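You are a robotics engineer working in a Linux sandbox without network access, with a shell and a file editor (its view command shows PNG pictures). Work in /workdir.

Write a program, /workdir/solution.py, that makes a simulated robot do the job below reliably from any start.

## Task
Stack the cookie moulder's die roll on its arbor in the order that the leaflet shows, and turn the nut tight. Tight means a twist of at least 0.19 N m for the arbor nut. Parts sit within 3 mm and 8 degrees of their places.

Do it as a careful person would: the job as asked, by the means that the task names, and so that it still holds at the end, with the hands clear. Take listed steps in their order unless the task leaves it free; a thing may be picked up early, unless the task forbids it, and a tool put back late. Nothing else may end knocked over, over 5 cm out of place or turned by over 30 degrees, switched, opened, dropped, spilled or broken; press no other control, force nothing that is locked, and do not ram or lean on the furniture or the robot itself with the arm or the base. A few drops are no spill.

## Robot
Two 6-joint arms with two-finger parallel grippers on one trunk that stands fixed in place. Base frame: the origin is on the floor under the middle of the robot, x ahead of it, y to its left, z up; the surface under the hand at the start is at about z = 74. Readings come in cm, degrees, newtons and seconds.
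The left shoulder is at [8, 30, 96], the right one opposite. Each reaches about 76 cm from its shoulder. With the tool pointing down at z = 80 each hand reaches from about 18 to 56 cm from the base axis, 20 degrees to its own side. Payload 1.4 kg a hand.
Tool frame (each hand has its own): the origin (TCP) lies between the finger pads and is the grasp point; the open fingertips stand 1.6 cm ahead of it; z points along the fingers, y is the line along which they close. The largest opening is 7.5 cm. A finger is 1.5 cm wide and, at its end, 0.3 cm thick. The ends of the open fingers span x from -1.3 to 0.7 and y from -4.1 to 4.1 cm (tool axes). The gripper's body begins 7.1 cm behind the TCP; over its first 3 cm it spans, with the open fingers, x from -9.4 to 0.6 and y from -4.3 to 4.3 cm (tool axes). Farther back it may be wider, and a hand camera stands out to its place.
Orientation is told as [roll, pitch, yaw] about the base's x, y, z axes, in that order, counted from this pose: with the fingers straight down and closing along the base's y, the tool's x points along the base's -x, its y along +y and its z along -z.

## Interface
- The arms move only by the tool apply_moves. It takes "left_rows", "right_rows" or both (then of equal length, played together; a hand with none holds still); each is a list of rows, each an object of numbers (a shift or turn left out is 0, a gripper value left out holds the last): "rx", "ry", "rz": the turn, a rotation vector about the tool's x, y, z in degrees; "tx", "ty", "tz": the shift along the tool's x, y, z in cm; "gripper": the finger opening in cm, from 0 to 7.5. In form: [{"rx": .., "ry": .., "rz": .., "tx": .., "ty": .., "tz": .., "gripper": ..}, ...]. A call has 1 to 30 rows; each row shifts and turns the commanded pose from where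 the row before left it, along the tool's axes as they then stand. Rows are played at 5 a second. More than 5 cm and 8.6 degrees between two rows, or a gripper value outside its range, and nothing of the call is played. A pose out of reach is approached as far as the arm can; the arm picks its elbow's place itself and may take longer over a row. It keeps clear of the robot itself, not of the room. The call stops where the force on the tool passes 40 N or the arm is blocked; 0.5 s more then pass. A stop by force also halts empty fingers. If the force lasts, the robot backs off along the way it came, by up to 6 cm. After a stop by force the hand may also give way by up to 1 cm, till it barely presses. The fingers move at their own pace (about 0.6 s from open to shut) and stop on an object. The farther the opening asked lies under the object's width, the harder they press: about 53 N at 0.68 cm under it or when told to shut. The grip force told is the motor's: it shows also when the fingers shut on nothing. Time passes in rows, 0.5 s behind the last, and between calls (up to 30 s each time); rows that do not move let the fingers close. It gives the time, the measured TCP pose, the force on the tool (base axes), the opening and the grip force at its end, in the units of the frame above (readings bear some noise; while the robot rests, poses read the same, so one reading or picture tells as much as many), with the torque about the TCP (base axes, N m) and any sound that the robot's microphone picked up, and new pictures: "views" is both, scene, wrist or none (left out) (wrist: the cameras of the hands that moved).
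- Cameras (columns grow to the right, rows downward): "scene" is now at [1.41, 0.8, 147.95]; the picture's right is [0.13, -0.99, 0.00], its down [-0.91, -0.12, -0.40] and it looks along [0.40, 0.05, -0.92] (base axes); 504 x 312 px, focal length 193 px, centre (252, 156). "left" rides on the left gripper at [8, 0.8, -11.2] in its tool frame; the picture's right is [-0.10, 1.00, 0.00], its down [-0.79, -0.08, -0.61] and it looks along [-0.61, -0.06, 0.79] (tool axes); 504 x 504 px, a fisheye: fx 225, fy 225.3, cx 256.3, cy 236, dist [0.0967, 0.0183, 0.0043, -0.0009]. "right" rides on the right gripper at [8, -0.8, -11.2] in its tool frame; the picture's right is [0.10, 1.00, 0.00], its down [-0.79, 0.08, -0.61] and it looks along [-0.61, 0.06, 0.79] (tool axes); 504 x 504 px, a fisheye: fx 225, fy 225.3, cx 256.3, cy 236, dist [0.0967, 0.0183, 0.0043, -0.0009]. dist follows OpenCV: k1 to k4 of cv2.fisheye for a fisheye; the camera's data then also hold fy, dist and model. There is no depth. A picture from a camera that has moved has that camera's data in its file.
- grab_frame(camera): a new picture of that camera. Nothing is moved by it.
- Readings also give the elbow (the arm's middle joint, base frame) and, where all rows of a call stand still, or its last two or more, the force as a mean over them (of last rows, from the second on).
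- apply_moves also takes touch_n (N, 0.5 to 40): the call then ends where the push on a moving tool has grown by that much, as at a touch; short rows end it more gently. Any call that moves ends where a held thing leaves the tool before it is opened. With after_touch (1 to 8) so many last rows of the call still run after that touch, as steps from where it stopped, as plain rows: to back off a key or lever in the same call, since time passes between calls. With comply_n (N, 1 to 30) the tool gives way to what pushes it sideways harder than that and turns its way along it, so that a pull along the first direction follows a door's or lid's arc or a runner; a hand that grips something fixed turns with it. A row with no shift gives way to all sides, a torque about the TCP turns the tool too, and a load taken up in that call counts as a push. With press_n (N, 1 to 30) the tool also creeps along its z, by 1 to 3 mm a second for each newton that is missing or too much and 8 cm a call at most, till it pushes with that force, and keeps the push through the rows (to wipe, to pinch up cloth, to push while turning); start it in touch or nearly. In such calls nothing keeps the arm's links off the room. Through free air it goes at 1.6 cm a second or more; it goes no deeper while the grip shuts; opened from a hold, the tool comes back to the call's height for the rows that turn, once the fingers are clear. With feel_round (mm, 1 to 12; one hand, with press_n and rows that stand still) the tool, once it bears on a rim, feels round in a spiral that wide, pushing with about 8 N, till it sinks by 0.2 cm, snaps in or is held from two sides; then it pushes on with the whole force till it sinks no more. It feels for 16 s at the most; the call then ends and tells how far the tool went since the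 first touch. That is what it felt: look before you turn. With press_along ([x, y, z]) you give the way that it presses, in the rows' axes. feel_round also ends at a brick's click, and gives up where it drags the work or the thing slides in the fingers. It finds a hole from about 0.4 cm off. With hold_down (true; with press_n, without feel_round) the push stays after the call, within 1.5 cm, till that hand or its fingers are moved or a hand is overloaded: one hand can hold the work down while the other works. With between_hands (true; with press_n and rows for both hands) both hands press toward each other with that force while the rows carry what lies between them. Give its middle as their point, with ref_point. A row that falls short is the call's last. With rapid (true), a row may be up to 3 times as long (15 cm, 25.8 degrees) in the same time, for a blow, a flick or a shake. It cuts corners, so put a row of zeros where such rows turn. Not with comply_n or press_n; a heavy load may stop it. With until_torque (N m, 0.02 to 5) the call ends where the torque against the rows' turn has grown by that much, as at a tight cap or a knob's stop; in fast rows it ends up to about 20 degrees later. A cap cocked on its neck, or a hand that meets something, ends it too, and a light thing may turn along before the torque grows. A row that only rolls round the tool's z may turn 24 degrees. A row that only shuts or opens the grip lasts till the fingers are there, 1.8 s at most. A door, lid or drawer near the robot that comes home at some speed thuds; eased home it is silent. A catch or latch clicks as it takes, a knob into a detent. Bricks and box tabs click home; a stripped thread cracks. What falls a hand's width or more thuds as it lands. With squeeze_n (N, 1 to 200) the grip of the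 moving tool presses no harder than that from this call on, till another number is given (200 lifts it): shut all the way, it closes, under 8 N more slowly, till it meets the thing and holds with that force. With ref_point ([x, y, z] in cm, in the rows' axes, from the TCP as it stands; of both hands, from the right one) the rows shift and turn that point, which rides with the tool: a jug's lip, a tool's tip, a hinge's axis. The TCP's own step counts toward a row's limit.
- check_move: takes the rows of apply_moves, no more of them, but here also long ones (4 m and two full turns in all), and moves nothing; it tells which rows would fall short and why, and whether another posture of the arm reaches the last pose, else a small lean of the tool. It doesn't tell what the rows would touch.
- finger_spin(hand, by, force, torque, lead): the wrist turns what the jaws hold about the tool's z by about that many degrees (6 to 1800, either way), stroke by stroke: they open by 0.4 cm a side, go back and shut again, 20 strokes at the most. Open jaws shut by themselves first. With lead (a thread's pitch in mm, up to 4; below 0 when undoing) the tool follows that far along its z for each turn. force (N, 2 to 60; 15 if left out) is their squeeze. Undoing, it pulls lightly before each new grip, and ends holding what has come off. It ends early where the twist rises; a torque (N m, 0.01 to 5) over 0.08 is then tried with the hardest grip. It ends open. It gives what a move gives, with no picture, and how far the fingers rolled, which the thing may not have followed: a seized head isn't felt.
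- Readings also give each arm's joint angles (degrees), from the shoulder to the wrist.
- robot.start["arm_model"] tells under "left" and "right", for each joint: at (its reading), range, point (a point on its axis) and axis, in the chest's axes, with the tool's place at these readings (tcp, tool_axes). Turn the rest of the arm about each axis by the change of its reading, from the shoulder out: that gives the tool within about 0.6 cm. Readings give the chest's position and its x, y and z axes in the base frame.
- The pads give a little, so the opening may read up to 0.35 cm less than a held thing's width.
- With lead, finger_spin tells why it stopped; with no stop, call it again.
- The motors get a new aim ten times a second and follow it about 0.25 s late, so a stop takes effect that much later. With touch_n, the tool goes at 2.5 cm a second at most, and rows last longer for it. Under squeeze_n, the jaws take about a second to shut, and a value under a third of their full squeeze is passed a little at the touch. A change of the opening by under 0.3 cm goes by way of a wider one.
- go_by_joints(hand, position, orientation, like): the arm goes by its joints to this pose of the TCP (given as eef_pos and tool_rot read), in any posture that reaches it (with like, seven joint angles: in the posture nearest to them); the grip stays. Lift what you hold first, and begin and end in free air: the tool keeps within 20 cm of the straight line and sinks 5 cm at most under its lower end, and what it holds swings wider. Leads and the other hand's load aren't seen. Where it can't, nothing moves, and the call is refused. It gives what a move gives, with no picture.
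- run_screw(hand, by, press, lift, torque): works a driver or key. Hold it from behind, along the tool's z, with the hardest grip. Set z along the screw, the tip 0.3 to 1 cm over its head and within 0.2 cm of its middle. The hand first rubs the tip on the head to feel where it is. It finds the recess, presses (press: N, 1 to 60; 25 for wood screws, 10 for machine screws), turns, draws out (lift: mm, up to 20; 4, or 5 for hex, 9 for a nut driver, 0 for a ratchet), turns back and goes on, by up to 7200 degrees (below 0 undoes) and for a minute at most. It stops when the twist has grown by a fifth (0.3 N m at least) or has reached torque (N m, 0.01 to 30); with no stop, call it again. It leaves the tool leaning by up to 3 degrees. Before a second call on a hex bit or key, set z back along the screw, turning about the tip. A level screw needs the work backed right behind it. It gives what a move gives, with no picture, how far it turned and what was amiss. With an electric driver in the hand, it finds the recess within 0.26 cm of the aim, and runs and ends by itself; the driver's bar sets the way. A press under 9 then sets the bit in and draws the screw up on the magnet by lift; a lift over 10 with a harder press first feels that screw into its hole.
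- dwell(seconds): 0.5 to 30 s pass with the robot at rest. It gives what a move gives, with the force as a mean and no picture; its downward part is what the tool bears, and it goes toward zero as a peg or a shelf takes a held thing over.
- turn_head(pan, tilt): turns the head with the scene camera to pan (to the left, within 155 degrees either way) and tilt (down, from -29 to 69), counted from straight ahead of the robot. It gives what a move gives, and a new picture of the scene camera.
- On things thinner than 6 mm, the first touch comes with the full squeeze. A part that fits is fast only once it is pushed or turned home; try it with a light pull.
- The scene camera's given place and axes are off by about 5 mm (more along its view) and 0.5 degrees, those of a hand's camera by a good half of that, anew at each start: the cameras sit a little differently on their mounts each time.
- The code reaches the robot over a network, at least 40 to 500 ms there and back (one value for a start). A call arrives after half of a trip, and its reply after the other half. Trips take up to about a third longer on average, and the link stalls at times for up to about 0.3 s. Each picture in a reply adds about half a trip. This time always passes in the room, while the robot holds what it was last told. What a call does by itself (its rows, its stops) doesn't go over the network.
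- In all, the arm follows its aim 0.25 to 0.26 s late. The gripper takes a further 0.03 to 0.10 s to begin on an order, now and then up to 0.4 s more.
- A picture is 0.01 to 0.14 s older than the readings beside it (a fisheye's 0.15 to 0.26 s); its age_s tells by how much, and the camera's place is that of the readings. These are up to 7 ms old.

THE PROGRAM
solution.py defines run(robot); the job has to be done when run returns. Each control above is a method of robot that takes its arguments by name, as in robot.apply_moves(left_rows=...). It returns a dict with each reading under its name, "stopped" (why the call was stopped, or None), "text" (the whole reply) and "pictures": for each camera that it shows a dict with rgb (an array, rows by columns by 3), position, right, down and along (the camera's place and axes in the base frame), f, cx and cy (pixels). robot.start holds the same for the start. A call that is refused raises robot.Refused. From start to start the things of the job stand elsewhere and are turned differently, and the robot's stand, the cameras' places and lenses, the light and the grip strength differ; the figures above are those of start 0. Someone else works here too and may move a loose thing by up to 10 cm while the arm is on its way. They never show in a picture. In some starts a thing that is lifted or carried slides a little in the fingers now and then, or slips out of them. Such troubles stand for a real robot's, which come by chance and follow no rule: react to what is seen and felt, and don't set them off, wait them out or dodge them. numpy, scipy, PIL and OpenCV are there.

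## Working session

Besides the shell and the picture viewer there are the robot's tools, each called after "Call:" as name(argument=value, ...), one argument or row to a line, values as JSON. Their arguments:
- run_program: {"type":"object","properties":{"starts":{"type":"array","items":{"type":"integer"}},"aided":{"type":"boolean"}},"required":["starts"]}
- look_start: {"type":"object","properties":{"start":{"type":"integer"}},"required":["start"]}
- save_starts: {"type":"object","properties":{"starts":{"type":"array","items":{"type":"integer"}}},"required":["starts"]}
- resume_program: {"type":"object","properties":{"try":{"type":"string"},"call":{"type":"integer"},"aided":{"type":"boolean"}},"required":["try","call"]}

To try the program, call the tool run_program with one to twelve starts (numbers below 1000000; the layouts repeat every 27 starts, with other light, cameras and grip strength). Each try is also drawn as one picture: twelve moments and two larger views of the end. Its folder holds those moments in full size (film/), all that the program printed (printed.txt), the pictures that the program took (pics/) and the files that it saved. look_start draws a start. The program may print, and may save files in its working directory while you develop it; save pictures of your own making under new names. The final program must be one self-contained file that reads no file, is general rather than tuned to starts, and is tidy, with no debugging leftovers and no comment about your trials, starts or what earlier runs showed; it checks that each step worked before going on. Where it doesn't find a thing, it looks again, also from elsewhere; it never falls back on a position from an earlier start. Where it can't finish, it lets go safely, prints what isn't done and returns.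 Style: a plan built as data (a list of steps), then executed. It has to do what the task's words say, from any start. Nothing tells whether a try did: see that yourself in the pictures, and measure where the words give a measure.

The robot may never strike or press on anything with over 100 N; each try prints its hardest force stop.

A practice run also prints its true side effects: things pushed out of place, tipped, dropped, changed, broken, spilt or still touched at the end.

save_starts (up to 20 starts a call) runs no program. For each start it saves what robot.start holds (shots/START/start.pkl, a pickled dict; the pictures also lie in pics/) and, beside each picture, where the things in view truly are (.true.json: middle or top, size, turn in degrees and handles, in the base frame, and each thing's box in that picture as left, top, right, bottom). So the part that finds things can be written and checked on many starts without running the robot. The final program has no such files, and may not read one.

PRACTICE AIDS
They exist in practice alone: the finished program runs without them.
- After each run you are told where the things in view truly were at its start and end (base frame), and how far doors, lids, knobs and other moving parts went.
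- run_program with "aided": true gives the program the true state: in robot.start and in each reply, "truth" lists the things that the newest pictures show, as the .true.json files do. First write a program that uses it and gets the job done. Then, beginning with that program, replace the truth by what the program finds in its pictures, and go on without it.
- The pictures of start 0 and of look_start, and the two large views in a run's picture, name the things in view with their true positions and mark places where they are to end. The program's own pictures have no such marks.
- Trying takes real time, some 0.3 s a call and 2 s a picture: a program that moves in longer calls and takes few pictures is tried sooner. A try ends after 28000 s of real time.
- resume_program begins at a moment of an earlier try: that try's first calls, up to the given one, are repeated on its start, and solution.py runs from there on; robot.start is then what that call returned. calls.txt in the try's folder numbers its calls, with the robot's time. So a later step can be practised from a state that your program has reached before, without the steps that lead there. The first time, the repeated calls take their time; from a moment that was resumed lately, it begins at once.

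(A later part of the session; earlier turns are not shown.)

```bash
cd /workdir && cat src/70_job.py
```

```text
# ---------------------------------------------------------------- the job's steps

Grasp = namedtuple("Grasp", "cost arm thing azimuth tilt opening")
Stroke = namedtuple("Stroke", "cost arm grip first last")

FINGERTIP = np.array([(0.7, 0, 1.5), (-0.1, 0, 1.6)])
NUT_RESTS = STUD_TOP - 0.7      # the nut's height on the stud before its thread takes
NUT_OPENING = 2 * NUT.radius + 1.5
SQUEEZE = 40                    # N; the fingers slip on the nut before its thread is harmed
AWKWARD = 9.5                   # the cost of a grasp that is too close for comfort
TIGHT = 0.3                     # N m beyond the joints' friction; the task asks for 0.19


def grasp_pose(part, pose, azimuth, tilt):
    """The tool's pose on a level part: fingers at its rim, leaning `tilt` from the `azimuth` side."""
    facing_way = turn(np.asarray(azimuth, float)[..., None] * Z) @ turn(-tilt * Y) @ FINGERS_DOWN
    depth = min(part.height - max(part.under - 0.15, 0.2), 2.0)
    pinch = np.array([-0.1, 0, 1.1]) if depth < 1.5 else np.array([-0.3, 0, 0.5])
    lowest = carry(turn(-tilt * Y) @ FINGERS_DOWN, FINGERTIP - pinch)[:, 2].min()
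    return shift(pose[:3, 3] + (part.height - depth - lowest) * Z) @ facing_way @ shift(-pinch)


def opening_for(part):
    return min(2 * part.radius + 2.2, OPEN)


def hover_height(part, grip):
    """How high a held part has to be for the hand's camera to see the stud's tip under it."""
    eye = carry(inverse(grip), CAMERA)
    return STUD_TOP + 0.9 + (part.radius + STUD_RADIUS) * eye[2] / (length(eye[:2]) - part.radius)


def longest_run(flags):
    """The slice of the longest stretch of true flags."""
    edges = np.flatnonzero(np.diff(np.r_[0, flags, 0])).reshape(-1, 2)
    return slice(*max(edges, key=np.ptp, default=(0, 0)))


class Job:
    def __init__(self, robot):
        self.robot, self.bench = robot, None
        self.arms = [Arm(robot, side) for side in SIDES]
        self.order, self.pan = [], 0
        self.spots, self.mistaken, self.failed = [], [], []
        self.surveyed = False

    # -------- getting about

    def travel(self, arm, goal):
        """Take the arm to these joint angles, clear of everything."""
        for margin in (3.0, 2.0, 1.2, 0.4):
            way = self.bench.route(arm, goal, margin)
            if way is not None:
                return arm.sweep(way)
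        raise Trouble(f"there is no free way for the {arm.side} arm")

    def park(self, but=None):
        for arm in self.arms:
            if arm is not but and not arm.parked:
                self.travel(arm, PARKED)

    def call_up(self, arm):
        """Make room for this arm, and see that its readings are corrected."""
        self.park(but=arm)
        if not arm.sighted and self.lookout(arm, 0) is not None:
            self.view_arbor(arm, 0)

    def on_arbor(self, grip, height, yaw):
        """The tool's pose that holds a part on the arbor's axis."""
        return self.bench.arbor @ shift(height * Z) @ turn(np.asarray(yaw, float)[..., None] * Z) @ inverse(grip)

    def held_at(self, arm, grip):
        """The pose in the arbor's frame of what is held with this grip."""
        return inverse(self.bench.arbor) @ arm.tool @ grip

    def astride(self, arm, grip):
        """How far off the arbor's axis, and how high on it, is what is held with this grip."""
        x, y, z = self.held_at(arm, grip)[:3, 3]
        return math.hypot(x, y), z

    def arbor_costs(self, arm, part, grip, yaws):
        """How awkward it is to put a part on at each of these yaws."""
        hover, low = (arm.angles_for(self.on_arbor(grip, height, yaws))
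                      for height in (hover_height(part, grip), STUD_TOP - 6))
        return 0.02 * np.abs(hover[:, 5]) + 20 / np.maximum(np.minimum(leeway(hover), leeway(low)), 0.1)

    # -------- looking

    def head_view(self, pan):
        return Picture(self.robot.turn_head(pan=pan, tilt=62)["pictures"]["scene"])

    def sight_arbor(self, arm, picture):
        """Correct the arm's readings, and the picture's pose, by where the picture shows the arbor."""
        for rough in ((False, True) if arm.sighted else (True,)):
            fit = fit_arbor(picture, self.bench.arbor, self.bench.stack, rough)
            if fit.found > 0.55:
                arm.correct(self.bench.arbor @ inverse(fit.pose) @ arm.tool)
                picture.pose = arm.tool @ arm.mount
                return picture
        raise Unseen("the arbor is not to be made out")

    def sight_load(self, arm, picture):
        """See how the part sits in the fingers."""
        part, grip = arm.load
        fit = fit_held(picture, part, arm.tool, grip)
        if fit.found < 0.5:
            raise Unseen(f"the {part.name} is not to be made out in the hand")
        arm.load = Load(part, inverse(arm.tool) @ fit.pose)
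        hide_part(picture, part, fit.pose)

    def sight_loose(self, arm, thing, expected, reach):
        """The pose of a loose part before the hand, sought within `reach` of the expected one."""
        fit = fit_loose(arm.look(), thing.part, expected, reach)
        if fit.found < (0.46 if thing.part is SPACER else 0.57):
            self.mistaken.append(thing)
            self.bench.forget(thing)
            raise Unseen(f"the {thing.part.name} is not where it was")
        return fit.pose

    def lookout(self, arm, aside):
        """Joint angles from which the hand's camera overlooks the arbor, or None."""
        foot = self.bench.arbor[:3, 3]
        facing_way = shift(foot + (STUD_TOP + 5) * Z) @ turn(heading(foot - shoulder(arm.side)) * Z)
        for tilt in (20, 25, 30, 35, 40, 45):
            tool = facing_way @ shift([-2, aside, 0]) @ turn(-3 * aside * Z) @ turn(-tilt * Y) @ FINGERS_DOWN
            angles = arm.angles_for(tool)
            if leeway(angles) > 5 and self.bench.clearance(arm, angles)[0] > 2:
                return angles
        return None

    def view_arbor(self, arm, aside):
        self.travel(arm, self.lookout(arm, aside))
        return self.sight_arbor(arm, arm.look())

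    def hand_views(self):
        """Pictures of the arbor and the bench round it from the hands, the nearer hand first."""
        for arm in sorted(self.arms, key=lambda arm: length(arm.tool[:3, 3] - self.bench.arbor[:3, 3])):
            for aside in (0, 12, -12):
                if self.lookout(arm, aside) is not None:
                    self.park(but=arm)
                    with suppress(Unseen):
                        yield self.view_arbor(arm, aside)

    def clear_view(self):
        for arm in self.arms:
            arm.anchor()
            arm.glide(shift(max(BENCH_Z + STUD_TOP + 5 - arm.tool[2, 3], 0) * Z) @ arm.tool, 2.5)
            arm.sweep([arm.angles, PARKED])

    def find_kit(self):
        """Find the arbor and the leaflet behind it, and read the order of the parts."""
        for self.pan in (0, -25, 25, -55, 55):
            picture = self.head_view(self.pan)
            leaflet = find_leaflet(picture, find_arbor(picture, np.arange(-90, 90, 5)).pose)
            arbor = find_arbor(picture, heading(leaflet.pose[:2, 0]) + span(4, 2))
            rings = read_leaflet(picture, leaflet.pose)
            if arbor.found > 0.65 and leaflet.found > 0.42 and rings:
                self.bench = Bench(arbor.pose, leaflet.pose)
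                self.order = [part for _, part in sorted({**PANELS, **rings}.items())]
                return
        raise Trouble("the arbor and its leaflet are not to be found")

    def sure_of(self, part):
        return any(thing.part is part and thing.score > SURE_SCORE for thing in self.bench.loose)

    def survey(self):
        """Find the parts that are still loose; where the head's view leaves doubt, look from the hands too."""
        wanted = self.order[len(self.bench.stack):]
        sightings = [thing._replace(score=min(thing.score, SURE_SCORE + 0.02)) for thing in self.bench.loose]
        self.park()
        for views, picture in enumerate(chain([self.head_view(self.pan)], self.hand_views()), 1):
            for count, part in enumerate(self.bench.stack):
                hide_part(picture, part, self.bench.arbor @ shift(seat(self.bench.stack[:count]) * Z))
            for thing in find_parts(picture, self.bench):
                misses = sum(other.part is thing.part and apart(thing, other) < 1.5 for other in self.mistaken)
                sightings.append(thing._replace(score=thing.score - 0.2 * misses))
            self.bench.loose = choose_parts(sightings, wanted)
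            all_seen = sum(thing.score > FAIR_SCORE for thing in self.bench.loose) == len(wanted)
            if self.sure_of(wanted[0]) and (all_seen or views > 2):
                break
        if not any(thing.part is wanted[0] for thing in self.bench.loose):
            raise Trouble(f"the {wanted[0].name} is not to be found")
        self.spots = self.spots or [thing.pose[:2, 3] for thing in self.bench.loose]
        self.surveyed = True

    # -------- picking up and setting down

    def grasps(self, bench, thing, for_arbor=True):
        """The ways to take a loose part, and with `for_arbor` only those in which it can go on the arbor."""
        part, pose, _ = thing
        for arm, tilt in product(self.arms, range(10, 46, 5)):
            azimuths = heading(pose[:3, 3] - shoulder(arm.side)) + span(100, 5)
            tools = grasp_pose(part, pose, azimuths, tilt)
            postures = np.array([arm.angles_for(tools @ shift(-back * Z)) for back in (0, 3.5, 7)])
            rooms = leeway(postures).min(0)
            costs = 0.1 * abs(tilt - 20) + 0.015 * np.abs(postures[0, :, 5]) + 20 / np.maximum(rooms, 1)
            if for_arbor:
                costs += np.sort(self.arbor_costs(arm, part, inverse(tools[0]) @ pose, span(180, 10)))[5]
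            usable = (rooms > 4) & (costs < 15)
            if not usable.any():
                continue
            camera_gap = carry(tools[0], CAMERA_BALL[:3])[2] - CAMERA_BALL[3] - BENCH_Z
            for opening, cramp in ((opening_for(part), 0), (2 * part.radius + 1.2, 1.5)):
                gaps = np.min([bench.clearance(arm, angles[usable], opening, but=thing, floor=0)
                               for angles in postures], 0)
                for azimuth, cost, gap in zip(azimuths[usable], costs[usable], np.minimum(gaps, camera_gap)):
                    if gap > -0.3:
                        yield Grasp(cost + cramp + 6 / np.clip(gap + 0.4, 0.1, 4), arm, thing, azimuth, tilt, opening)

    def best_grasp(self, things, for_arbor):
        """The handiest grasp on one of these things, by an arm that is at work and unlike those that failed."""
        def burden(grasp):
            alike = sum(other.arm is grasp.arm and apart(other.thing, grasp.thing) < 2
                        and abs(other.azimuth - grasp.azimuth) < 25 for other in self.failed)
            return grasp.cost + 3 * alike + 1.5 * grasp.arm.parked

        return min((grasp for thing in things for grasp in self.grasps(self.bench, thing, for_arbor)),
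                   key=burden, default=None)

    def hardship(self, thing):
        """The cost of the best grasp on a loose part by the time its turn has come."""
        turn_of_part = len(self.order) - 1 - self.order[::-1].index(thing.part)
        later = Bench(self.bench.arbor, self.bench.leaflet, self.order[:turn_of_part])
        return min((grasp.cost for grasp in self.grasps(later, thing)), default=np.inf)

    def make_room(self):
        """Move the parts that the growing stack would wall in to where they can be got at."""
        for _ in range(3):
            if not self.surveyed:
                self.survey()
            grasp = self.best_grasp([thing for thing in self.bench.loose if self.hardship(thing) > AWKWARD], False)
            if grasp is None or grasp.cost > self.hardship(grasp.thing) - 3:
                return
            self.set_down(self.pick(grasp))

    def fetch(self, part):
        """Pick a part up for the arbor, first moving it if it lies where that can't be done."""
        for _ in range(2):
            if not self.surveyed or not self.sure_of(part):
                self.survey()
            things = [thing for thing in self.bench.loose if thing.part is part]
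            grasp = self.best_grasp(things, True)
            if grasp:
                return self.pick(grasp)
            grasp = self.best_grasp(things, False)
            if grasp:
                self.set_down(self.pick(grasp))
        raise Trouble(f"neither hand can get at the {part.name}")

    def pick(self, grasp):
        _, arm, thing, azimuth, tilt, opening = grasp
        part, pose, _ = thing
        self.call_up(arm)
        self.failed.append(grasp)
        arm.grip(opening)
        self.travel(arm, arm.angles_for(grasp_pose(part, pose, azimuth, tilt) @ shift(-7 * Z)))
        pose = self.sight_loose(arm, thing, pose, 2.5)
        arm.glide(grasp_pose(part, pose, azimuth, tilt) @ shift(-2.5 * Z), 1.5, free=True)
        pose = self.sight_loose(arm, thing, pose, 0.6)
        goal = grasp_pose(part, pose, azimuth, tilt)
        arm.glide(shift(0.1 * Z) @ goal, 0.7)
        arm.settle(goal, 0.15, 2)
        grip = inverse(arm.tool) @ pose
        grip[1, 3] = 0
        arm.grip(0, squeeze_n=SQUEEZE)
        if not arm.holds(part):
            raise Trouble(f"the fingers missed the {part.name}")
        arm.load = Load(part, grip)
        self.bench.forget(thing)
        arm.glide(shift(1.5 * Z) @ arm.tool @ shift(-5 * Z), 1.0)
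        self.failed.pop()
        return arm

    def set_down(self, arm):
        """Set the held part on a free piece of the bench, one from which it can go on the arbor if there is any."""
        part, grip = arm.load
        ways = []
        for one, other in combinations_with_replacement(self.spots, 2):
            place = standing(*(one + other) / 2)
            tools = place @ turn(span(180, 15)[:, None] * Z) @ inverse(grip)
            low, high = (arm.angles_for(shift(rise * Z) @ tools) for rise in (0, 5))
            gaps = self.bench.clearance(arm, low, opening_for(part), arm.load, floor=0)
            rooms = np.minimum(np.minimum(leeway(low), leeway(high)) / 6, gaps)
            if rooms.max() > 1:
                ways.append((12 / rooms.max(), Loose(part, place), tools[np.argmax(rooms)]))
        if not ways:
            raise Trouble(f"there is no room to set the {part.name} down")
        ways = sorted(ways, key=lambda way: way[0])[:12]
        tool = min(ways, key=lambda way: way[0] + min(self.hardship(way[1]), 99))[2]
        self.travel(arm, arm.angles_for(shift(5 * Z) @ tool))
        arm.glide(shift(-0.3 * Z) @ tool, 0.5)
        self.bench.loose.append(Loose(part, arm.tool @ grip, LEAST_SCORE + 0.2))
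        arm.load, self.surveyed = None, False
        arm.grip(opening_for(part))
        arm.glide(shift(5 * Z) @ tool, 1.5)

    # -------- putting parts on

    def hover(self, arm):
        """Bring the held part over the stud, and tell the yaw at which it is to go on."""
        part = arm.load.part
        yaws = np.arange(30, 360, 60) if part.hexed else span(180, 5)
        yaw = yaws[np.argmin(self.arbor_costs(arm, part, arm.load.grip, yaws))]
        for aside in (0, 3.5, -3.5):
            def goal():
                return self.on_arbor(arm.load.grip, hover_height(*arm.load), yaw) @ shift(aside * Y)

            with suppress(Unseen):
                for _ in range(3):
                    self.travel(arm, arm.checked(goal()))
                    picture = arm.look()
                    self.sight_load(arm, picture)
                    self.sight_arbor(arm, picture)
                    if length((goal() - arm.tool)[:3, 3]) < 0.9 and lean(self.held_at(arm, arm.load.grip)) < 2.5:
                        return yaw
        raise Trouble(f"the {part.name} cannot be lined up with the stud")

    def give_way(self, arm, grip):
        """The grip, put right by how far the shaft pushes the held part aside."""
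        held = self.held_at(arm, grip)
        push = held[:3, 3] * [1, 1, 0]
        return grip @ shift(-0.8 * max(length(push) - 0.2, 0) * unit(push) @ held[:3, :3])

    def slide_on(self, arm):
        """Lead the held part down the shaft as far as the hand can go, and let it slide home."""
        yaw = self.hover(arm)
        part, grip = arm.load
        arm.glide(self.on_arbor(grip, STUD_TOP + 0.6, yaw), 0.6, free=True)
        arm.settle(self.on_arbor(grip, STUD_TOP + 0.4, yaw), 0.12, 4)
        heights, tip = np.arange(STUD_TOP, 0, -0.1), carry(self.bench.arbor, STUD_TOP * Z)
        clear = [carry(inverse(self.on_arbor(grip, height, yaw)), tip)[2] > -6.1 for height in heights]
        lowest = max(heights[clear].min(), seat(self.bench.stack) + 0.1)
        for height in np.linspace(STUD_TOP, lowest, math.ceil((STUD_TOP - lowest) / 1.4) + 1)[1:]:
            for twist in (0, 3, -3, 7, -7, 12, -12, 20, -20, 30, -30):
                arm.glide(self.on_arbor(grip, height, yaw + twist), 0.45)
                off_axis, reached = self.astride(arm, arm.load.grip)
                if off_axis > 1.5:
                    raise Trouble(f"the {part.name} is pushed aside")
                grip = self.give_way(arm, grip)
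                if reached < height + 0.6:
                    yaw += twist
                    break
            else:
                raise Trouble(f"the {part.name} sticks on the arbor")
        self.leave_on(arm)
        arm.grip(opening_for(part))
        arm.glide(self.on_arbor(grip, hover_height(part, grip), yaw), 1.5)

    def find_stud(self, arm, yaw):
        """Lower the nut till it drops onto the stud, and tell its grip then.

        The camera is least sure of the nut's distance, so further tries go nearer and farther.
        """
        toward_camera = unit(carry(inverse(arm.load.grip), CAMERA) * [1, 1, 0])
        for nearer in (0, 0.2, -0.2, 0, 0.4, -0.4):
            grip = arm.load.grip @ shift(nearer * toward_camera)
            arm.glide(self.on_arbor(grip, STUD_TOP + 0.6, yaw), 0.5, free=True)
            arm.settle(self.on_arbor(grip, STUD_TOP + 0.4, yaw), 0.1, 6)
            arm.glide(self.on_arbor(grip, NUT_RESTS - 0.2, yaw), 0.2)
            off_axis, height = self.astride(arm, arm.load.grip)
            if off_axis < 0.7 and height < NUT_RESTS + 0.35:
                return grip
            arm.glide(shift((STUD_TOP + 1 - height) * Z) @ arm.tool, 0.5)
        raise Trouble("the nut does not go onto the stud")

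    def start_nut(self, arm):
        """Set the nut on the stud and turn it till its thread has taken."""
        yaw = self.hover(arm)
        grip = self.find_stud(arm, yaw)
        self.leave_on(arm)
        path = arm.angles_for(self.on_arbor(grip, NUT_RESTS - 0.1, yaw - np.arange(0, 91, 7.5)))
        path = path[:max(np.cumprod(leeway(path) > 3).sum(), 1)]
        arm.follow(path)
        arm.grip(opening_for(NUT))
        arm.follow(path[::-1])
        arm.glide(self.on_arbor(grip, hover_height(NUT, grip), yaw))

    def leave_on(self, arm):
        self.bench.stack.append(arm.load.part)
        arm.load = None

    def stacked_height(self, arm=None):
        """How high on the arbor its last part is seen, first by this arm from where it is; None if nowhere."""
        pictures = self.hand_views()
        if arm:
            with suppress(Unseen):
                pictures = chain([self.sight_arbor(arm, arm.look())], pictures)
        for picture in islice(pictures, 4):
            fit = fit_stacked(picture, self.bench.arbor, self.bench.stack)
            if fit.found > 0.6:
                return (inverse(self.bench.arbor) @ fit.pose)[2, 3]
        return None

    def put_on(self, panel_number):
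        """Put the part of one of the leaflet's panels on the arbor, and see that it is there."""
        stack, below = self.bench.stack, self.order[:panel_number - 2]
        part, arm = self.order[len(below)], None
        if len(stack) == len(below):
            arm = next((arm for arm in self.arms if arm.load), None) or self.fetch(part)
            (self.start_nut if part is NUT else self.slide_on)(arm)
        height = self.stacked_height(arm)
        if height is None:
            stack.pop()
            raise Trouble(f"the {part.name} is not on the arbor")
        if height > (NUT_RESTS if part is NUT else seat(below)) + 0.45:
            raise Trouble(f"the {part.name} has not gone home")

    # -------- turning the nut

    def strokes(self, height):
        """The ways to turn the nut: with which arm and grip, and between which yaws."""
        yaws = np.arange(270, -270, -7.5)
        for arm, tilt in product(self.arms, range(10, 46, 5)):
            grip = inverse(grasp_pose(NUT, np.eye(4), 0, tilt))
            low, high = (arm.angles_for(self.on_arbor(grip, height + rise, yaws)) for rise in (-1, 3))
            room = np.minimum(leeway(low), leeway(high))
            free = longest_run((room > 4) & (self.bench.clearance(arm, low) > 0.3))
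            spare = max(free.stop - free.start - 24, 0)
            chosen = yaws[free][spare // 2:][:24]
            if len(chosen) > 5:
                cost = 0.1 * abs(tilt - 15) + 240 / len(chosen) + 20 / room[free].max()
                yield Stroke(cost, arm, grip, chosen[0], chosen[-1])

    def swing(self, stroke, height, yaw, **options):
        """Turn the hand about the arbor to this yaw."""
        _, arm, grip, first, last = stroke
        middle = (first + last) / 2
        now = middle + wrap(heading(self.held_at(arm, grip)[:2, 0]) - middle)
        yaws = np.linspace(now, yaw, int(abs(yaw - now) / 7.8) + 2)[1:]
        arm.follow(arm.checked(self.on_arbor(grip, height, yaws)), **options)

    def tighten(self):
        """Turn the nut down stroke by stroke till it is tight, and see that it sits on the collar."""
        home, height = seat(self.bench.stack[:-1]), self.stacked_height()
        stroke = min(self.strokes(height or home), key=lambda stroke: stroke.cost, default=None)
        if height is None or stroke is None:
            raise Trouble("the nut is out of sight or reach")
        _, arm, grip, first, last = stroke
        middle = (first + last) / 2
        self.call_up(arm)
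        arm.grip(NUT_OPENING)
        self.travel(arm, arm.checked(self.on_arbor(grip, height + 3, middle)))
        self.sight_arbor(arm, arm.look())
        arm.glide(self.on_arbor(grip, height + 0.1, middle), 0.6, free=True)
        arm.settle(self.on_arbor(grip, height, middle), 0.12, 4)
        for _ in range(int(11 * 360 / (first - last))):
            self.swing(stroke, height, first, free=True, opening=NUT_OPENING)
            height = max(height - PITCH * (first - last) / 360, home)
            try:
                self.swing(stroke, height, last, opening=0, squeeze_n=SQUEEZE, until_torque=0.25)
                may_be_tight = height == home
            except Stopped:
                may_be_tight = True
            if not arm.holds(NUT):
                raise Trouble("the fingers missed the nut")
            if may_be_tight and all(self.nut_twist(stroke, height) > TIGHT for _ in range(2)):
                break
        else:
            raise Trouble("the nut does not come tight")
        arm.grip(NUT_OPENING)
        arm.glide(self.on_arbor(grip, height + 3, middle))
        height = self.stacked_height(arm)
        if height is None or height > home + 0.3:
            raise Trouble("the nut does not sit on the collar")

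    def nut_twist(self, stroke, height):
        """The most that the nut resists some short turns, beyond the twist of such a turn with open fingers."""
        arm, middle, twists = stroke.arm, (stroke.first + stroke.last) / 2, []
        self.swing(stroke, height, middle + 18, free=True, opening=NUT_OPENING)
        self.swing(stroke, height, middle + 12)
        idle = arm.torque[2]
        arm.grip(0, squeeze_n=SQUEEZE)
        for ahead in (6, 0, -6, -12):
            self.swing(stroke, height, middle + ahead)
            twists.append(arm.torque[2] - idle)
        arm.ease()
        return max(twists)

    # -------- when a step goes wrong

    def recover(self, keep_hold):
        """Free the hand that was at work, keeping a held part only if `keep_hold`, and look anew."""
        self.surveyed = False
        for arm in self.arms:
            if arm.parked and not arm.load:
                continue
            arm.anchor()
            if arm.load:
                off_axis, height = self.astride(arm, arm.load.grip)
                over_arbor = off_axis < 4
                if arm.holds(arm.load.part):
                    if over_arbor:
                        arm.glide(shift(max(STUD_TOP + 1.5 - height, 0) * Z) @ arm.tool, 0.7)
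                    if not keep_hold:
                        self.set_down(arm)
                    continue
                if over_arbor:
                    self.leave_on(arm)
                arm.load = None
            arm.grip(max(arm.opening + 1.5, NUT_OPENING))


# ---------------------------------------------------------------- the plan

Step = namedtuple("Step", "name action arguments", defaults=[()])

PLAN = [Step("take the hands out of the head's view", Job.clear_view),
        Step("find the arbor and read the leaflet", Job.find_kit),
        Step("find the loose parts", Job.survey),
        Step("free the parts that the stack would wall in", Job.make_room),
        *(Step(f"put on the part of panel {number}", Job.put_on, (number,)) for number in range(2, 11)),
        Step("turn the nut tight", Job.tighten),
        Step("take the hands clear", Job.park)]
TRIES = 6


def run(robot):
    job = Job(robot)
    for done, step in enumerate(PLAN):
        for attempt in range(TRIES):
            try:
                if attempt:
                    job.recover(keep_hold=attempt % 2 == 1)
                step.action(job, *step.arguments)
                break
            except (Trouble, robot.Refused) as trouble:
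                print(f"{step.name}: {trouble}")
        else:
            with suppress(Trouble, robot.Refused):
                job.recover(keep_hold=False)
                job.park()
            print("Not done:", "; ".join(step.name for step in PLAN[done:]))
            return
    print("The die roll is stacked and its nut is tight.")
```

```bash
cd /workdir && awk -F'[# ]' '$2>=225 && $2<=280' runs/025_start441/trace.txt | cut -c1-190
```

```text
#225 457s   fit arbor False 0.81 tip d [ 0.02 -0.   -0.08] [ 0.1  0.1 -0.1]
#225 457s   corr left [-0.4  0.6  1.2  2.4  0.3 -3.2] [0.4 0.8 0.6]
#225 457s   SEAT end collar 0.72 dh 0.03
#225 457s STEP 12 put on the part of panel 10
#225 457s PICK arbor nut [37.16 12.05] left cost 4.12 az -34.95 tilt 25 5.56
#226 459s   grip 5.56 5.57 0.00 F [-1.4  0.4 -0.6]
#227 464s   sweep left 3 [34.5 14.  82.7] err [ 0.21 -0.04  0.09] F [ 2.4 -2.5  1.2] w 5.57
#228 465s   fit arbor nut 0.91 d [-0.7   0.14  0.35] [-0.  -0.1  0. ]
#229 467s   glide 1 [35.1 13.1 78.9] err [ 0.06  0.1  -0.16] [-0.2 -0.2  0.1] F [-0.1  0.5  2.2] w 5.57
#230 468s   fit arbor nut 0.94 d [-0.25 -0.03 -0.03] [-0.1  0.2 -0. ]
#231 470s   glide 1 [35.8 12.5 76.7] err [ 0.18 -0.01 -0.  ] [-0.1 -0.1  0.2] F [-2.1  2.7  1. ] w 5.57
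#233 472s   settle 2 [35.8 12.5 76.6] err [ 0.1  -0.13  0.06] [-0.3 -0.1  0. ] F [ 2.7 -0.6 -1.5] w 5.57
#234 474s   grip 0.00 3.23 40.20 F [ 1.7 -0.6 -0.4]
#235 477s NOTE stopped in row 7 (left hand): the held thing left the tool; the commanded pose is now the measured one ['stopped in row 7 (left hand): the held thing left the tool; the comman
#235 477s PRINT put on the part of panel 10: the left arm was stopped: stopped in row 7 (left hand): the held thing left the tool; the commanded pose is now the measured one
#235 477s RECOVER {'keep_hold': True}
#237 480s   grip 4.86 4.86 0.10 F [ 0.5  0.  -0.1]
#237 480s STEP 12 put on the part of panel 10
#238 487s   sweep left 2 [ 26.3  45.2 103.3] err [0.14 0.06 0.18] F [-0.6 -0.8 -3.3] w 4.86
#239 488s SURVEY arbor 0.98 [36.4 12.6]
#239 488s PICK arbor nut [36.41 12.55] left cost 4.38 az -9.85 tilt 25 5.56
#240 491s   grip 5.56 5.57 0.00 F [ 0.6 -0.4 -1.2]
#241 498s   sweep left 2 [32.7 13.1 82.5] err [-0.28 -0.05 -0.09] F [1.6 0.3 1.4] w 5.57
#242 499s   fit arbor nut 0.88 d [-0.85  0.03  0.26] [0.2 0.1 0. ]
#243 501s   glide 1 [34.  12.9 78.8] err [-0.2   0.1  -0.27] [ 0.2  0.5 -0.1] F [-1.3  1.3  2. ] w 5.57
#244 502s   fit arbor nut 0.83 d [-0.05  0.16  0.06] [-0.3  0.2  0. ]
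#245 504s   glide 1 [35.  12.8 76.7] err [-0.02 -0.16  0.12] [ 0.1  0.3 -0.1] F [-2.9  1.9  1.7] w 5.57
#247 507s   settle 2 [35.  12.8 76.6] err [ 0.    0.04 -0.17] [ 0.   0.1 -0.1] F [ 0.4 -1.4  4. ] w 5.57
#248 509s   grip 0.00 3.26 37.40 F [-0.7 -0.4  3. ]
#249 511s   glide 1 [32.8 13.3 82.4] err [ 0.22 -0.15  0.2 ] [-0.5 -0.1  0.3] F [ 0.   0.5 -1.2] w 3.26
#250 516s   sweep left 3 [45.8  7.5 98. ] err [-0.16  0.15 -0.1 ] F [-6.9  3.8 -3. ] w 3.26
#251 517s   fit arbor nut 0.98 d [ 0.07 -0.08  0.06] [-0.6 -0.4  0. ]
#251 517s   fit arbor False 0.77 tip d [-0.06  0.04  0.1 ] [-0.1 -0.1  0.2]
#251 517s   corr left [-0.3  0.7  1.2  2.4  0.2 -3.4] [0.5 0.8 0.6]
#252 520s   glide 1 [45.9  7.4 96.1] err [-0.12  0.07  0.  ] [ 0.1  0.6 -0. ] F [ 6.5 -3.4  2.3] w 3.26
#255 523s   settle 3 [45.9  7.4 95.9] err [-0.    0.07  0.02] [-0.1  0.3  0.2] F [-1.8  0.1 -3.5] w 3.26
#256 526s   glide 1 [45.9  7.4 94.6] err [-0.07 -0.08  0.26] [-0.1  0.1  0.1] F [ 2.3 -1.7  1.2] w 3.26
#257 529s NOTE stopped in row 12 (left hand): the force on the tool passed its limit at 40 N (the readings are from after the stop); the commanded pose is now the measured one ['stops so far
#257 529s PRINT put on the part of panel 10: the left arm was stopped: stopped in row 12 (left hand): the force on the tool passed its limit at 40 N (the readings are from after the stop); t
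#257 529s RECOVER {'keep_hold': False}
#258 530s NOTE None ['stops so far: 1, the hardest at 40 N']
#259 532s NOTE None ['stops so far: 1, the hardest at 40 N']
#259 532s   grip 4.86 4.86 0.10 F [-4.4  1.3 -1.7]
#259 532s STEP 12 put on the part of panel 10
#260 539s NOTE None ['stops so far: 1, the hardest at 40 N']
#260 539s   sweep left 3 [44.8  8.  98.5] err [ 0.09 -0.03 -0.02] F [-4.5  3.6 -2. ] w 4.86
#261 540s NOTE None ['stops so far: 1, the hardest at 40 N']
#261 540s   fit arbor False 0.78 tip d [-0.11 -0.14 -0.13] [-0.  -0.1 -0.3]
#261 540s   corr left [-0.5  0.7  1.2  2.6  0.2 -3.3] [0.6 0.7 0.7]
#261 540s   SEAT arbor nut 0.91 dh 1.12
#261 540s STEP 13 turn the nut tight
#262 542s NOTE None ['stops so far: 1, the hardest at 40 N']
#262 542s   sweep left 2 [44.6  8.1 98.3] err [-0.04  0.09 -0.17] F [-1.7  1.9 -0.3] w 4.86
#263 543s NOTE None ['stops so far: 1, the hardest at 40 N']
#263 543s   fit arbor False 0.80 tip d [-0.06 -0.01  0.04] [-0.1  0.  -0.1]
#263 543s   corr left [-0.5  0.8  1.2  2.6  0.2 -3.2] [0.7 0.7 0.7]
#263 543s   SEAT arbor nut 0.89 dh 1.07
#264 545s NOTE None ['stops so far: 1, the hardest at 40 N']
#264 545s   grip 4.86 4.86 0.10 F [-1.7  0.9  0.1]
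#265 547s NOTE None ['stops so far: 1, the hardest at 40 N']
#265 547s   sweep left 3 [45.7  7.4 97.9] err [-0.18  0.01 -0.18] F [ 5.  -4.   1.7] w 4.86
#266 548s NOTE None ['stops so far: 1, the hardest at 40 N']
#266 548s   fit arbor False 0.88 tip d [-0.06  0.06  0.19] [-0.1 -0.2  0.1]
#266 548s   corr left [-0.6  1.1  1.1  2.6  0.1 -3.3] [0.7 0.7 0.7]
#267 551s NOTE None ['stops so far: 1, the hardest at 40 N']
#267 551s   glide 1 [45.9  7.4 95.2] err [-0.08 -0.01  0.03] [0.  0.2 0.1] F [ 4.4 -2.7  1.5] w 4.86
#268 552s NOTE None ['stops so far: 1, the hardest at 40 N']
#269 553s NOTE None ['stops so far: 1, the hardest at 40 N']
#270 554s NOTE None ['stops so far: 1, the hardest at 40 N']
#270 554s   settle 3 [45.9  7.4 95.1] err [-0.05 -0.09 -0.03] [-0.   0.   0.1] F [-0.7  1.1 -2.9] w 4.86
#271 558s NOTE None ['stops so far: 1, the hardest at 40 N']
#271 558s   stroke 4.86 err [ 0.19 -0.13  0.09] [-0.2 -0.5 -0.2] F [-5.5  5.5 -2.7] T [-0.07 -0.05 -0.04] w 4.86
#272 565s NOTE None ['stops so far: 1, the hardest at 40 N']
#272 565s   stroke 0 err [ 0.16 -0.09  0.12] [-0.3 -0.3  0.5] F [-6.4  2.8 -1.1] T [-0.03  0.1   0.07] w 3.23
#273 570s NOTE None ['stops so far: 1, the hardest at 40 N']
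#273 570s   stroke 4.86 err [ 0.12 -0.07  0.13] [-0.3 -0.3  0.1] F [-0.7  0.6 -1.4] T [-0.05 -0.01 -0.03] w 4.83
#274 577s NOTE None ['stops so far: 1, the hardest at 40 N']
#274 577s   stroke 0 err [ 0.22 -0.07  0.19] [-0.  -0.3  0.2] F [-1.4  0.5  0. ] T [-0.08  0.09  0.06] w 3.23
#275 583s NOTE None ['stops so far: 1, the hardest at 40 N']
#275 583s   stroke 4.86 err [ 0.13 -0.08  0.23] [-0.3 -0.3 -0. ] F [-7.1  6.5 -3.3] T [-0.06 -0.05 -0.05] w 4.83
#276 591s NOTE None ['stops so far: 1, the hardest at 40 N']
#276 591s   stroke 0 err [ 0.2  -0.14  0.23] [-0.1 -0.2  0. ] F [-1.  -0.9  0.3] T [ 0.01 -0.12  0.04] w 3.23
#277 596s NOTE None ['stops so far: 1, the hardest at 40 N']
#277 596s   stroke 4.86 err [ 0.1  -0.05  0.12] [0.1 0.1 0.1] F [-6.2  6.6 -3.6] T [-0.09  0.01 -0.05] w 4.83
#278 605s NOTE None ['stops so far: 1, the hardest at 40 N']
#278 605s   stroke 0 err [ 0.14 -0.05 -0.16] [-0.2 -0.1  0.3] F [-5.7  1.3  0.3] T [-0.02  0.18  0.1 ] w 3.23
#279 610s NOTE None ['stops so far: 1, the hardest at 40 N']
#279 610s   stroke 4.86 err [ 0.07 -0.04  0.03] [ 0.  -0.1  0. ] F [-7.6  8.3 -2.9] T [-0.05 -0.06 -0.05] w 4.83
#280 618s NOTE None ['stops so far: 1, the hardest at 40 N']
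#280 618s   stroke 0 err [ 0.18 -0.06  0.04] [-0.2 -0.2  0.8] F [0.3 0.6 0.1] T [0.11 0.31 0.07] w 3.23
```

```bash
cd /workdir && cat src/50_arm.py
```

```text
# ---------------------------------------------------------------- driving an arm

class Trouble(Exception):
    """A step did not work out."""


class Stopped(Trouble):
    """The robot ended a move early."""


class Unseen(Trouble):
    """A thing is not to be made out in a picture."""


class Arm:
    """One arm. Its `angles` are the readings; its poses are put right by the last sight of the arbor."""

    def __init__(self, robot, side):
        self.robot, self.side, self.load = robot, side, None
        self.offset, self.nudge, self.sighted = np.zeros(6), np.zeros(3), False
        self.note(robot.start)
        self.aim, self.lead = self.angles, np.array([-DRAG, DRAG])
        picture = Picture(robot.start["pictures"][side])
        self.mount = inverse(fit_fingers(picture, self.tool, self.opening).pose) @ picture.pose

    @property
    def tool(self):
        return self.tool_at(self.angles)

    @property
    def parked(self):
        return np.abs(self.angles - PARKED).max() < 12

    def links(self, angles):
        return [shift(self.nudge) @ pose for pose in links(self.side, angles + self.offset)]

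    def tool_at(self, angles):
        return self.links(angles)[-1]

    def angles_for(self, tool):
        return angles_for(self.side, shift(-self.nudge) @ tool) - self.offset

    def correct(self, tool):
        """Put the readings right so that they give this pose, by the least errors of the joints and a shift."""
        def misses(offset):
            pose = tool_at(self.side, self.angles + offset)
            return np.r_[offset / 2, (pose[:3, 3] - tool[:3, 3]) / 0.9, turn_of(inverse(tool) @ pose) / 0.02]

        self.offset, self.sighted = least_squares(misses, np.zeros(6)).x, True
        self.nudge = tool[:3, 3] - tool_at(self.side, self.angles + self.offset)[:3, 3]

    def note(self, reply):
        pose = shift(reply[f"{self.side}_eef_pos"])
        pose[:3, :3] = Rotation.from_euler("xyz", reply[f"{self.side}_tool_rot"], degrees=True).as_matrix()
        self.angles = angles_for(self.side, pose @ FINGERS_DOWN)
        self.opening, self.torque = reply[f"{self.side}_grip_width"], reply[f"{self.side}_ft_torque"]

    def anchor(self):
        """Aim the motors where the arm is, so that their aim is known."""
        pose, self.aim = tool_at(self.side, self.angles) @ FINGERS_DOWN, self.angles
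        with suppress(self.robot.Refused):
            self.note(self.robot.go_by_joints(
                hand=self.side, position=pose[:3, 3].tolist(), like=np.insert(self.angles, 2, 0).tolist(),
                orientation=Rotation.from_matrix(pose[:3, :3]).as_euler("xyz", degrees=True).tolist()))

    def call(self, rows, **options):
        reply = self.robot.apply_moves(**{f"{self.side}_rows": rows}, **options)
        self.note(reply)
        if reply["stopped"] or f"{self.side} hand out of reach" in reply["text"]:
            self.aim = self.angles
            raise Stopped(f"the {self.side} arm was stopped: {reply['stopped'] or 'out of reach'}")
        return reply

    def play(self, aims, opening=None, **options):
        """Send the motors through these aims, one row for each; the fingers go to `opening` first."""
        for first in range(0, len(aims), 29):
            batch = np.vstack([self.aim, aims[first:first + 29]])
            poses = tool_at(self.side, batch)
            rows = [dict(zip(("tx", "ty", "tz", "rx", "ry", "rz"), map(float, (*step[:3, 3], *turn_of(step)))))
                    for step in inverse(poses[:-1]) @ poses[1:]]
            if opening is not None and not first:
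                rows.insert(0, {"gripper": opening})
            self.aim = batch[-1]
            self.call(rows, **options)

    def follow(self, path, free=False, **options):
        """Go through these postures, leading each joint by what its friction holds it back.

        After a way through `free` air, a share of what was missed goes into the next move.
        """
        aims, mark = [], self.angles
        lead = np.clip(self.aim - self.angles, self.lead[0], self.lead[1])
        for angles in path:
            moves = np.abs(angles - mark) > 0.04
            lead = np.where(moves, np.where(angles > mark, self.lead[1], self.lead[0]), lead)
            mark = np.where(moves, angles, mark)
            aims.append(angles + lead)
        self.play(spaced(self.side, np.vstack([self.aim, aims])), **options)
        if free:
            self.aim = self.aim + 0.3 * (self.angles - path[-1])

    def sweep(self, way):
        """Go through free air by way of these postures, gently at both ends."""
        fine = np.vstack([way[0], spaced(self.side, way, 0.25, 0.5)])
        times = np.linspace(0, 1, len(fine) // 12 + 4)[1:]
        eased = 0.5 * times + 0.25 * (1 - np.cos(math.pi * times))
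        self.follow(fine[np.round(eased * (len(fine) - 1)).astype(int)], free=True)

    def glide(self, goal, pace=1.0, **options):
        """Take the tool straight to a pose, `pace` cm to a row."""
        self.follow(self.checked(line(self.tool, goal, pace)), **options)

    def checked(self, tools):
        angles = self.angles_for(tools)
        if leeway(angles).min() < -1:
            raise Trouble(f"a pose is out of the {self.side} arm's reach")
        return angles

    def settle(self, goal, tolerance, rounds):
        """Work the joints against their friction until the tool is at the goal; for free air only."""
        wanted, lead, joints = self.checked(goal), self.lead.copy(), np.arange(6)
        for _ in range(rounds):
            miss = wanted - self.angles
            if length(goal[:3, 3] - self.tool[:3, 3]) < tolerance and np.abs(miss).max() < 0.2 + 2 * tolerance:
                break
            moves, way, before = np.abs(miss) > 0.3 * tolerance / LEVER, (miss > 0).astype(int), self.angles
            self.play(spaced(self.side, [self.aim, np.where(moves, wanted + lead[way, joints], self.aim)]))
            prod = (np.abs(self.angles - before) < 0.03) * 0.08 * np.sign(miss)
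            lead[way, joints] = np.where(moves, self.aim - self.angles + prod, lead[way, joints])
        self.lead += 0.3 * (np.clip(lead, -2 * DRAG, 2 * DRAG) - self.lead)

    def ease(self):
        """Stop pressing on what the hand touches."""
        self.play(spaced(self.side, [self.aim, self.angles]))

    def holds(self, part):
        return abs(self.opening + 0.2 - 2 * part.radius) < 0.45

    def grip(self, opening, **options):
        self.call([{"gripper": float(np.clip(opening, 0, OPEN))}], **options)

    def look(self):
        """The hand camera's picture, with the hand itself left out."""
        shot = self.call([{}], views="wrist")["pictures"][self.side]
        picture = Picture(shot, self.tool @ self.mount)
        hide_hand(picture, self.tool, self.opening)
        return picture


def line(start, goal, pace):
    """Tool poses on the straight way from start to goal, without the start."""
    spin, way = turn_of(inverse(start) @ goal), goal[:3, 3] - start[:3, 3]
    shares = np.linspace(0, 1, int(max(length(way), length(spin) / 4) / pace) + 2)[1:, None]
    return shift(shares * way) @ start @ turn(shares * spin)


def spaced(side, way, shift_limit=4.8, turn_limit=8.4):
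    """The postures after the first, filled in so that the tool's steps keep within the limits."""
    way = np.asarray(way)
    while True:
        poses = tool_at(side, way)
        steps = inverse(poses[:-1]) @ poses[1:]
        turns = np.degrees(Rotation.from_matrix(steps[:, :3, :3]).magnitude())
        counts = np.ceil(np.maximum(length(steps[:, :3, 3]) / shift_limit, turns / turn_limit) + 1e-9).astype(int)
        if counts.max() == 1:
            return way[1:]
        way = np.vstack([way[:1]] + [np.linspace(a, b, count + 1)[1:] for a, b, count in zip(way, way[1:], counts)])
```

```bash
cd /workdir && cat dev/lg.py && cat dev/harness.py | head -80 && cat dev/t41.py | head -40
```

```text
exec(open('dev/show.py').read().split("if __name"+"__")[0])
def load2(name):
    L=pickle.load(open(f'runs/{name}/log.pkl','rb')); return L,{e[1]:e for e in L if e[0]=='call'}
def arbor_entries(L):
    seen=set(); return [e for e in L if e[0]=='arbor' and not (e[1] in seen or seen.add(e[1]))]


# ======== development harness
import pickle as _pk, builtins as _bi, traceback as _tb, time as _time
np.set_printoptions(suppress=True, linewidth=200, precision=2)
LOG, TRACE = [], []
class Tap:
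    def __init__(s, robot): s._r = robot; s.start = robot.start; s.Refused = robot.Refused; s.n = 0; s.last = robot.start; s.truth = robot.start.get('truth')
    def __getattr__(s, name):
        f = getattr(s._r, name)
        def g(**k):
            r = f(**k); s.n += 1
            if 't' in r: s.last = r
            if r.get('truth'): s.truth = r['truth']
            LOG.append(('call', s.n, name, {a: b for a, b in k.items() if 'rows' not in a}, dict(r)))
            odd = [l for l in r['text'].splitlines() if l and not l.startswith(('t:', 'left_', 'right_', 'chest', 'head', 'left joints', 'right joints', 'truth'))]
            if r.get('stopped') or odd: say('NOTE', r.get('stopped'), str(odd)[:300])
            return r
        return g
TAP = None
def say(*a):
    TRACE.append(' '.join(['#%d %.0fs' % (TAP.n, TAP.last['t'])] + [('%.2f' % x if isinstance(x, (float, np.floating)) else str(x)) for x in a]))
def print(*a):
    say('PRINT', *a); _bi.print(TRACE[-1].replace('PRINT ', '')[:160])
_fp, _fa, _fs, _cp = fit_part, fit_arbor, fit_stacked, choose_parts
def fit_part(picture, part, expected, offsets, unlikely, doubt):
    f = _fp(picture, part, expected, offsets, unlikely, doubt)
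    LOG.append(('part', TAP.n, picture.pose, picture.clear.astype(bool), part.name, expected, f))
    say('  fit', part.name, f.found, 'd', f.pose[:3, 3] - expected[:3, 3], turn_of(f.pose @ inverse(expected)).round(1))
    return f
def fit_stacked(picture, arbor, stack):
    f = _fs(picture, arbor, stack)
    LOG.append(('part', TAP.n, picture.pose, picture.clear.astype(bool), stack[-1].name, arbor, f))
    say('  SEAT', stack[-1].name, f.found, 'dh', (inverse(arbor) @ f.pose)[2, 3] - seat(stack[:-1]))
    return f
def fit_arbor(picture, expected, stack, rough):
    f = _fa(picture, expected, stack, rough)
    LOG.append(('arbor', TAP.n, picture.pose, picture.clear.astype(bool), [p.name for p in stack], expected, f))
    say('  fit arbor', rough, f.found, 'tip d', carry(f.pose, STUD_TOP * Z) - carry(expected, STUD_TOP * Z), turn_of(f.pose @ inverse(expected)).round(1))
    return f
def choose_parts(s, w):
    c = _cp(s, w); say('SURVEY', *['%s %.2f %s' % (t.part.name[:5], t.score, t.pose[:2, 3].round(1)) for t in c]); return c
def save():
    out = []
    for e in LOG:
        if e[0] in ('part', 'arbor'): e = (*e[:3], np.packbits(e[3]), *e[4:6], tuple(e[6]))
        elif e[0] == 'call':
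            r = dict(e[4]); r['pictures'] = {c: {a: (cv2.imencode('.png', b)[1] if a == 'rgb' else b) for a, b in p.items()} for c, p in r.get('pictures', {}).items()}
            e = (*e[:4], r)
        out.append(e)
    _pk.dump(out, open('log.pkl', 'wb')); open('trace.txt', 'w').write('\n'.join(TRACE) + '\n')
def _wrap(cls, name, before=None, after=None):
    f = getattr(cls, name)
    def g(self, *a, **k):
        n = TAP.n
        if before: before(self, *a, **k)
        r = f(self, *a, **k)
        if after: after(self, n, r, *a, **k)
        return r
    setattr(cls, name, g)
for _n in ('glide', 'settle'):
    _wrap(Arm, _n, after=lambda s, n, r, goal, *a, _n=_n, **k: say(' ', _n, TAP.n - n, goal[:3, 3].round(1), 'err', s.tool[:3, 3] - goal[:3, 3], turn_of(s.tool @ inverse(goal)).round(1), 'F', s.force, 'w', s.opening))
_wrap(Arm, 'follow', after=lambda s, n, r, path, **k: 'opening' in k and say('  stroke', k['opening'], 'err', s.tool[:3, 3] - s.tool_at(path[-1])[:3, 3], turn_of(s.tool @ inverse(s.tool_at(path[-1]))).round(1), 'F', s.force, 'T', s.torque, 'w', s.opening))
_wrap(Arm, 'sweep', after=lambda s, n, r, way: say('  sweep', s.side, len(way), s.tool[:3, 3].round(1), 'err', s.tool[:3, 3] - s.tool_at(way[-1])[:3, 3], 'F', s.force, 'w', s.opening))
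_wrap(Arm, 'grip', after=lambda s, n, r, o, **k: say('  grip', float(o), s.opening, TAP.last[s.side + '_finger_force'], 'F', s.force))
_wrap(Job, 'pick', before=lambda s, g: say('PICK', g.thing.part.name, g.thing.pose[:2, 3], g.arm.side, 'cost', g.cost, 'az', g.azimuth, 'tilt', g.tilt, g.opening))
_wrap(Job, 'set_down', before=lambda s, a: say('SET DOWN'))
_wrap(Job, 'recover', before=lambda s, **k: say('RECOVER', k))
def _hovered(s, n, r, arm):
    part, grip = arm.load; mine = s.held_at(arm, grip)[:3, 3]; eye = unit((inverse(s.bench.arbor) @ arm.tool @ arm.mount)[:3, 3] * [1, 1, 0] - mine * [1, 1, 0])
    if TAP.truth:
        things = TAP.truth['things'] if isinstance(TAP.truth, dict) else TAP.truth
        up = [t for t in things if t['name'] == part.name and t['centre'][2] > 93.5]
        if up: say('TRUE', part.name, up[0]['centre'], 'mine', s.bench.arbor[:3, :3] @ mine + [0, 0, 74 + part.height / 2], 'eye', s.bench.arbor[:3, :3] @ eye)
_wrap(Job, 'hover', after=_hovered)
_wrap(Job, 'nut_twist', after=lambda s, n, r, *a: say('TWIST', r))
_wrap(Arm, 'correct', after=lambda s, n, r, *a: say('  corr', s.side, s.offset.round(1), s.nudge.round(1)))
_note = Arm.note
def note(self, reply):
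    _note(self, reply); self.force = np.array(reply[self.side + '_contact_force']); self.torque = np.array(self.torque)
import re,glob,sys,numpy as np
num=r'\[([^\]]*)\]'
def v(s): return np.array(s.split(),float)
for f in sorted(sum([glob.glob('runs/0%s_*/trace.txt'%r) for r in sys.argv[1:]],[])):
    L=open(f).read().splitlines(); out=[]; i=0; side='?'
    while i<len(L):
        l=L[i]
        if ' PICK ' in l: side=l.split('] ')[1][0]; tilt=l.split('tilt ')[1].split()[0]; nm=l.split('PICK ')[1][:2]; lift=None
        if 'grip 0.00' in l and 'glide' in L[i+1]:
            m=re.search('err '+num+' '+num,L[i+1]); lift=v(m[1])[2]
        if 'settle' in l and float(re.search(num,l)[1].split()[2])>92 and 'glide' in L[i+1] and nm!='ar':
            j=i+1; es=[]
            while 'glide' in L[j]:
                m=re.search('err '+num+' '+num,L[j]); es.append(v(m[1])); j+=1
            es=np.array(es)
            out.append('%s%s%s %.1f n%d z%.1f l%.1f'%(nm,side,tilt,lift,len(es),np.median(es[:,2]),np.median(np.hypot(es[:,0],es[:,1]))))
        i+=1
    print(f[10:18],' | '.join(out))
```

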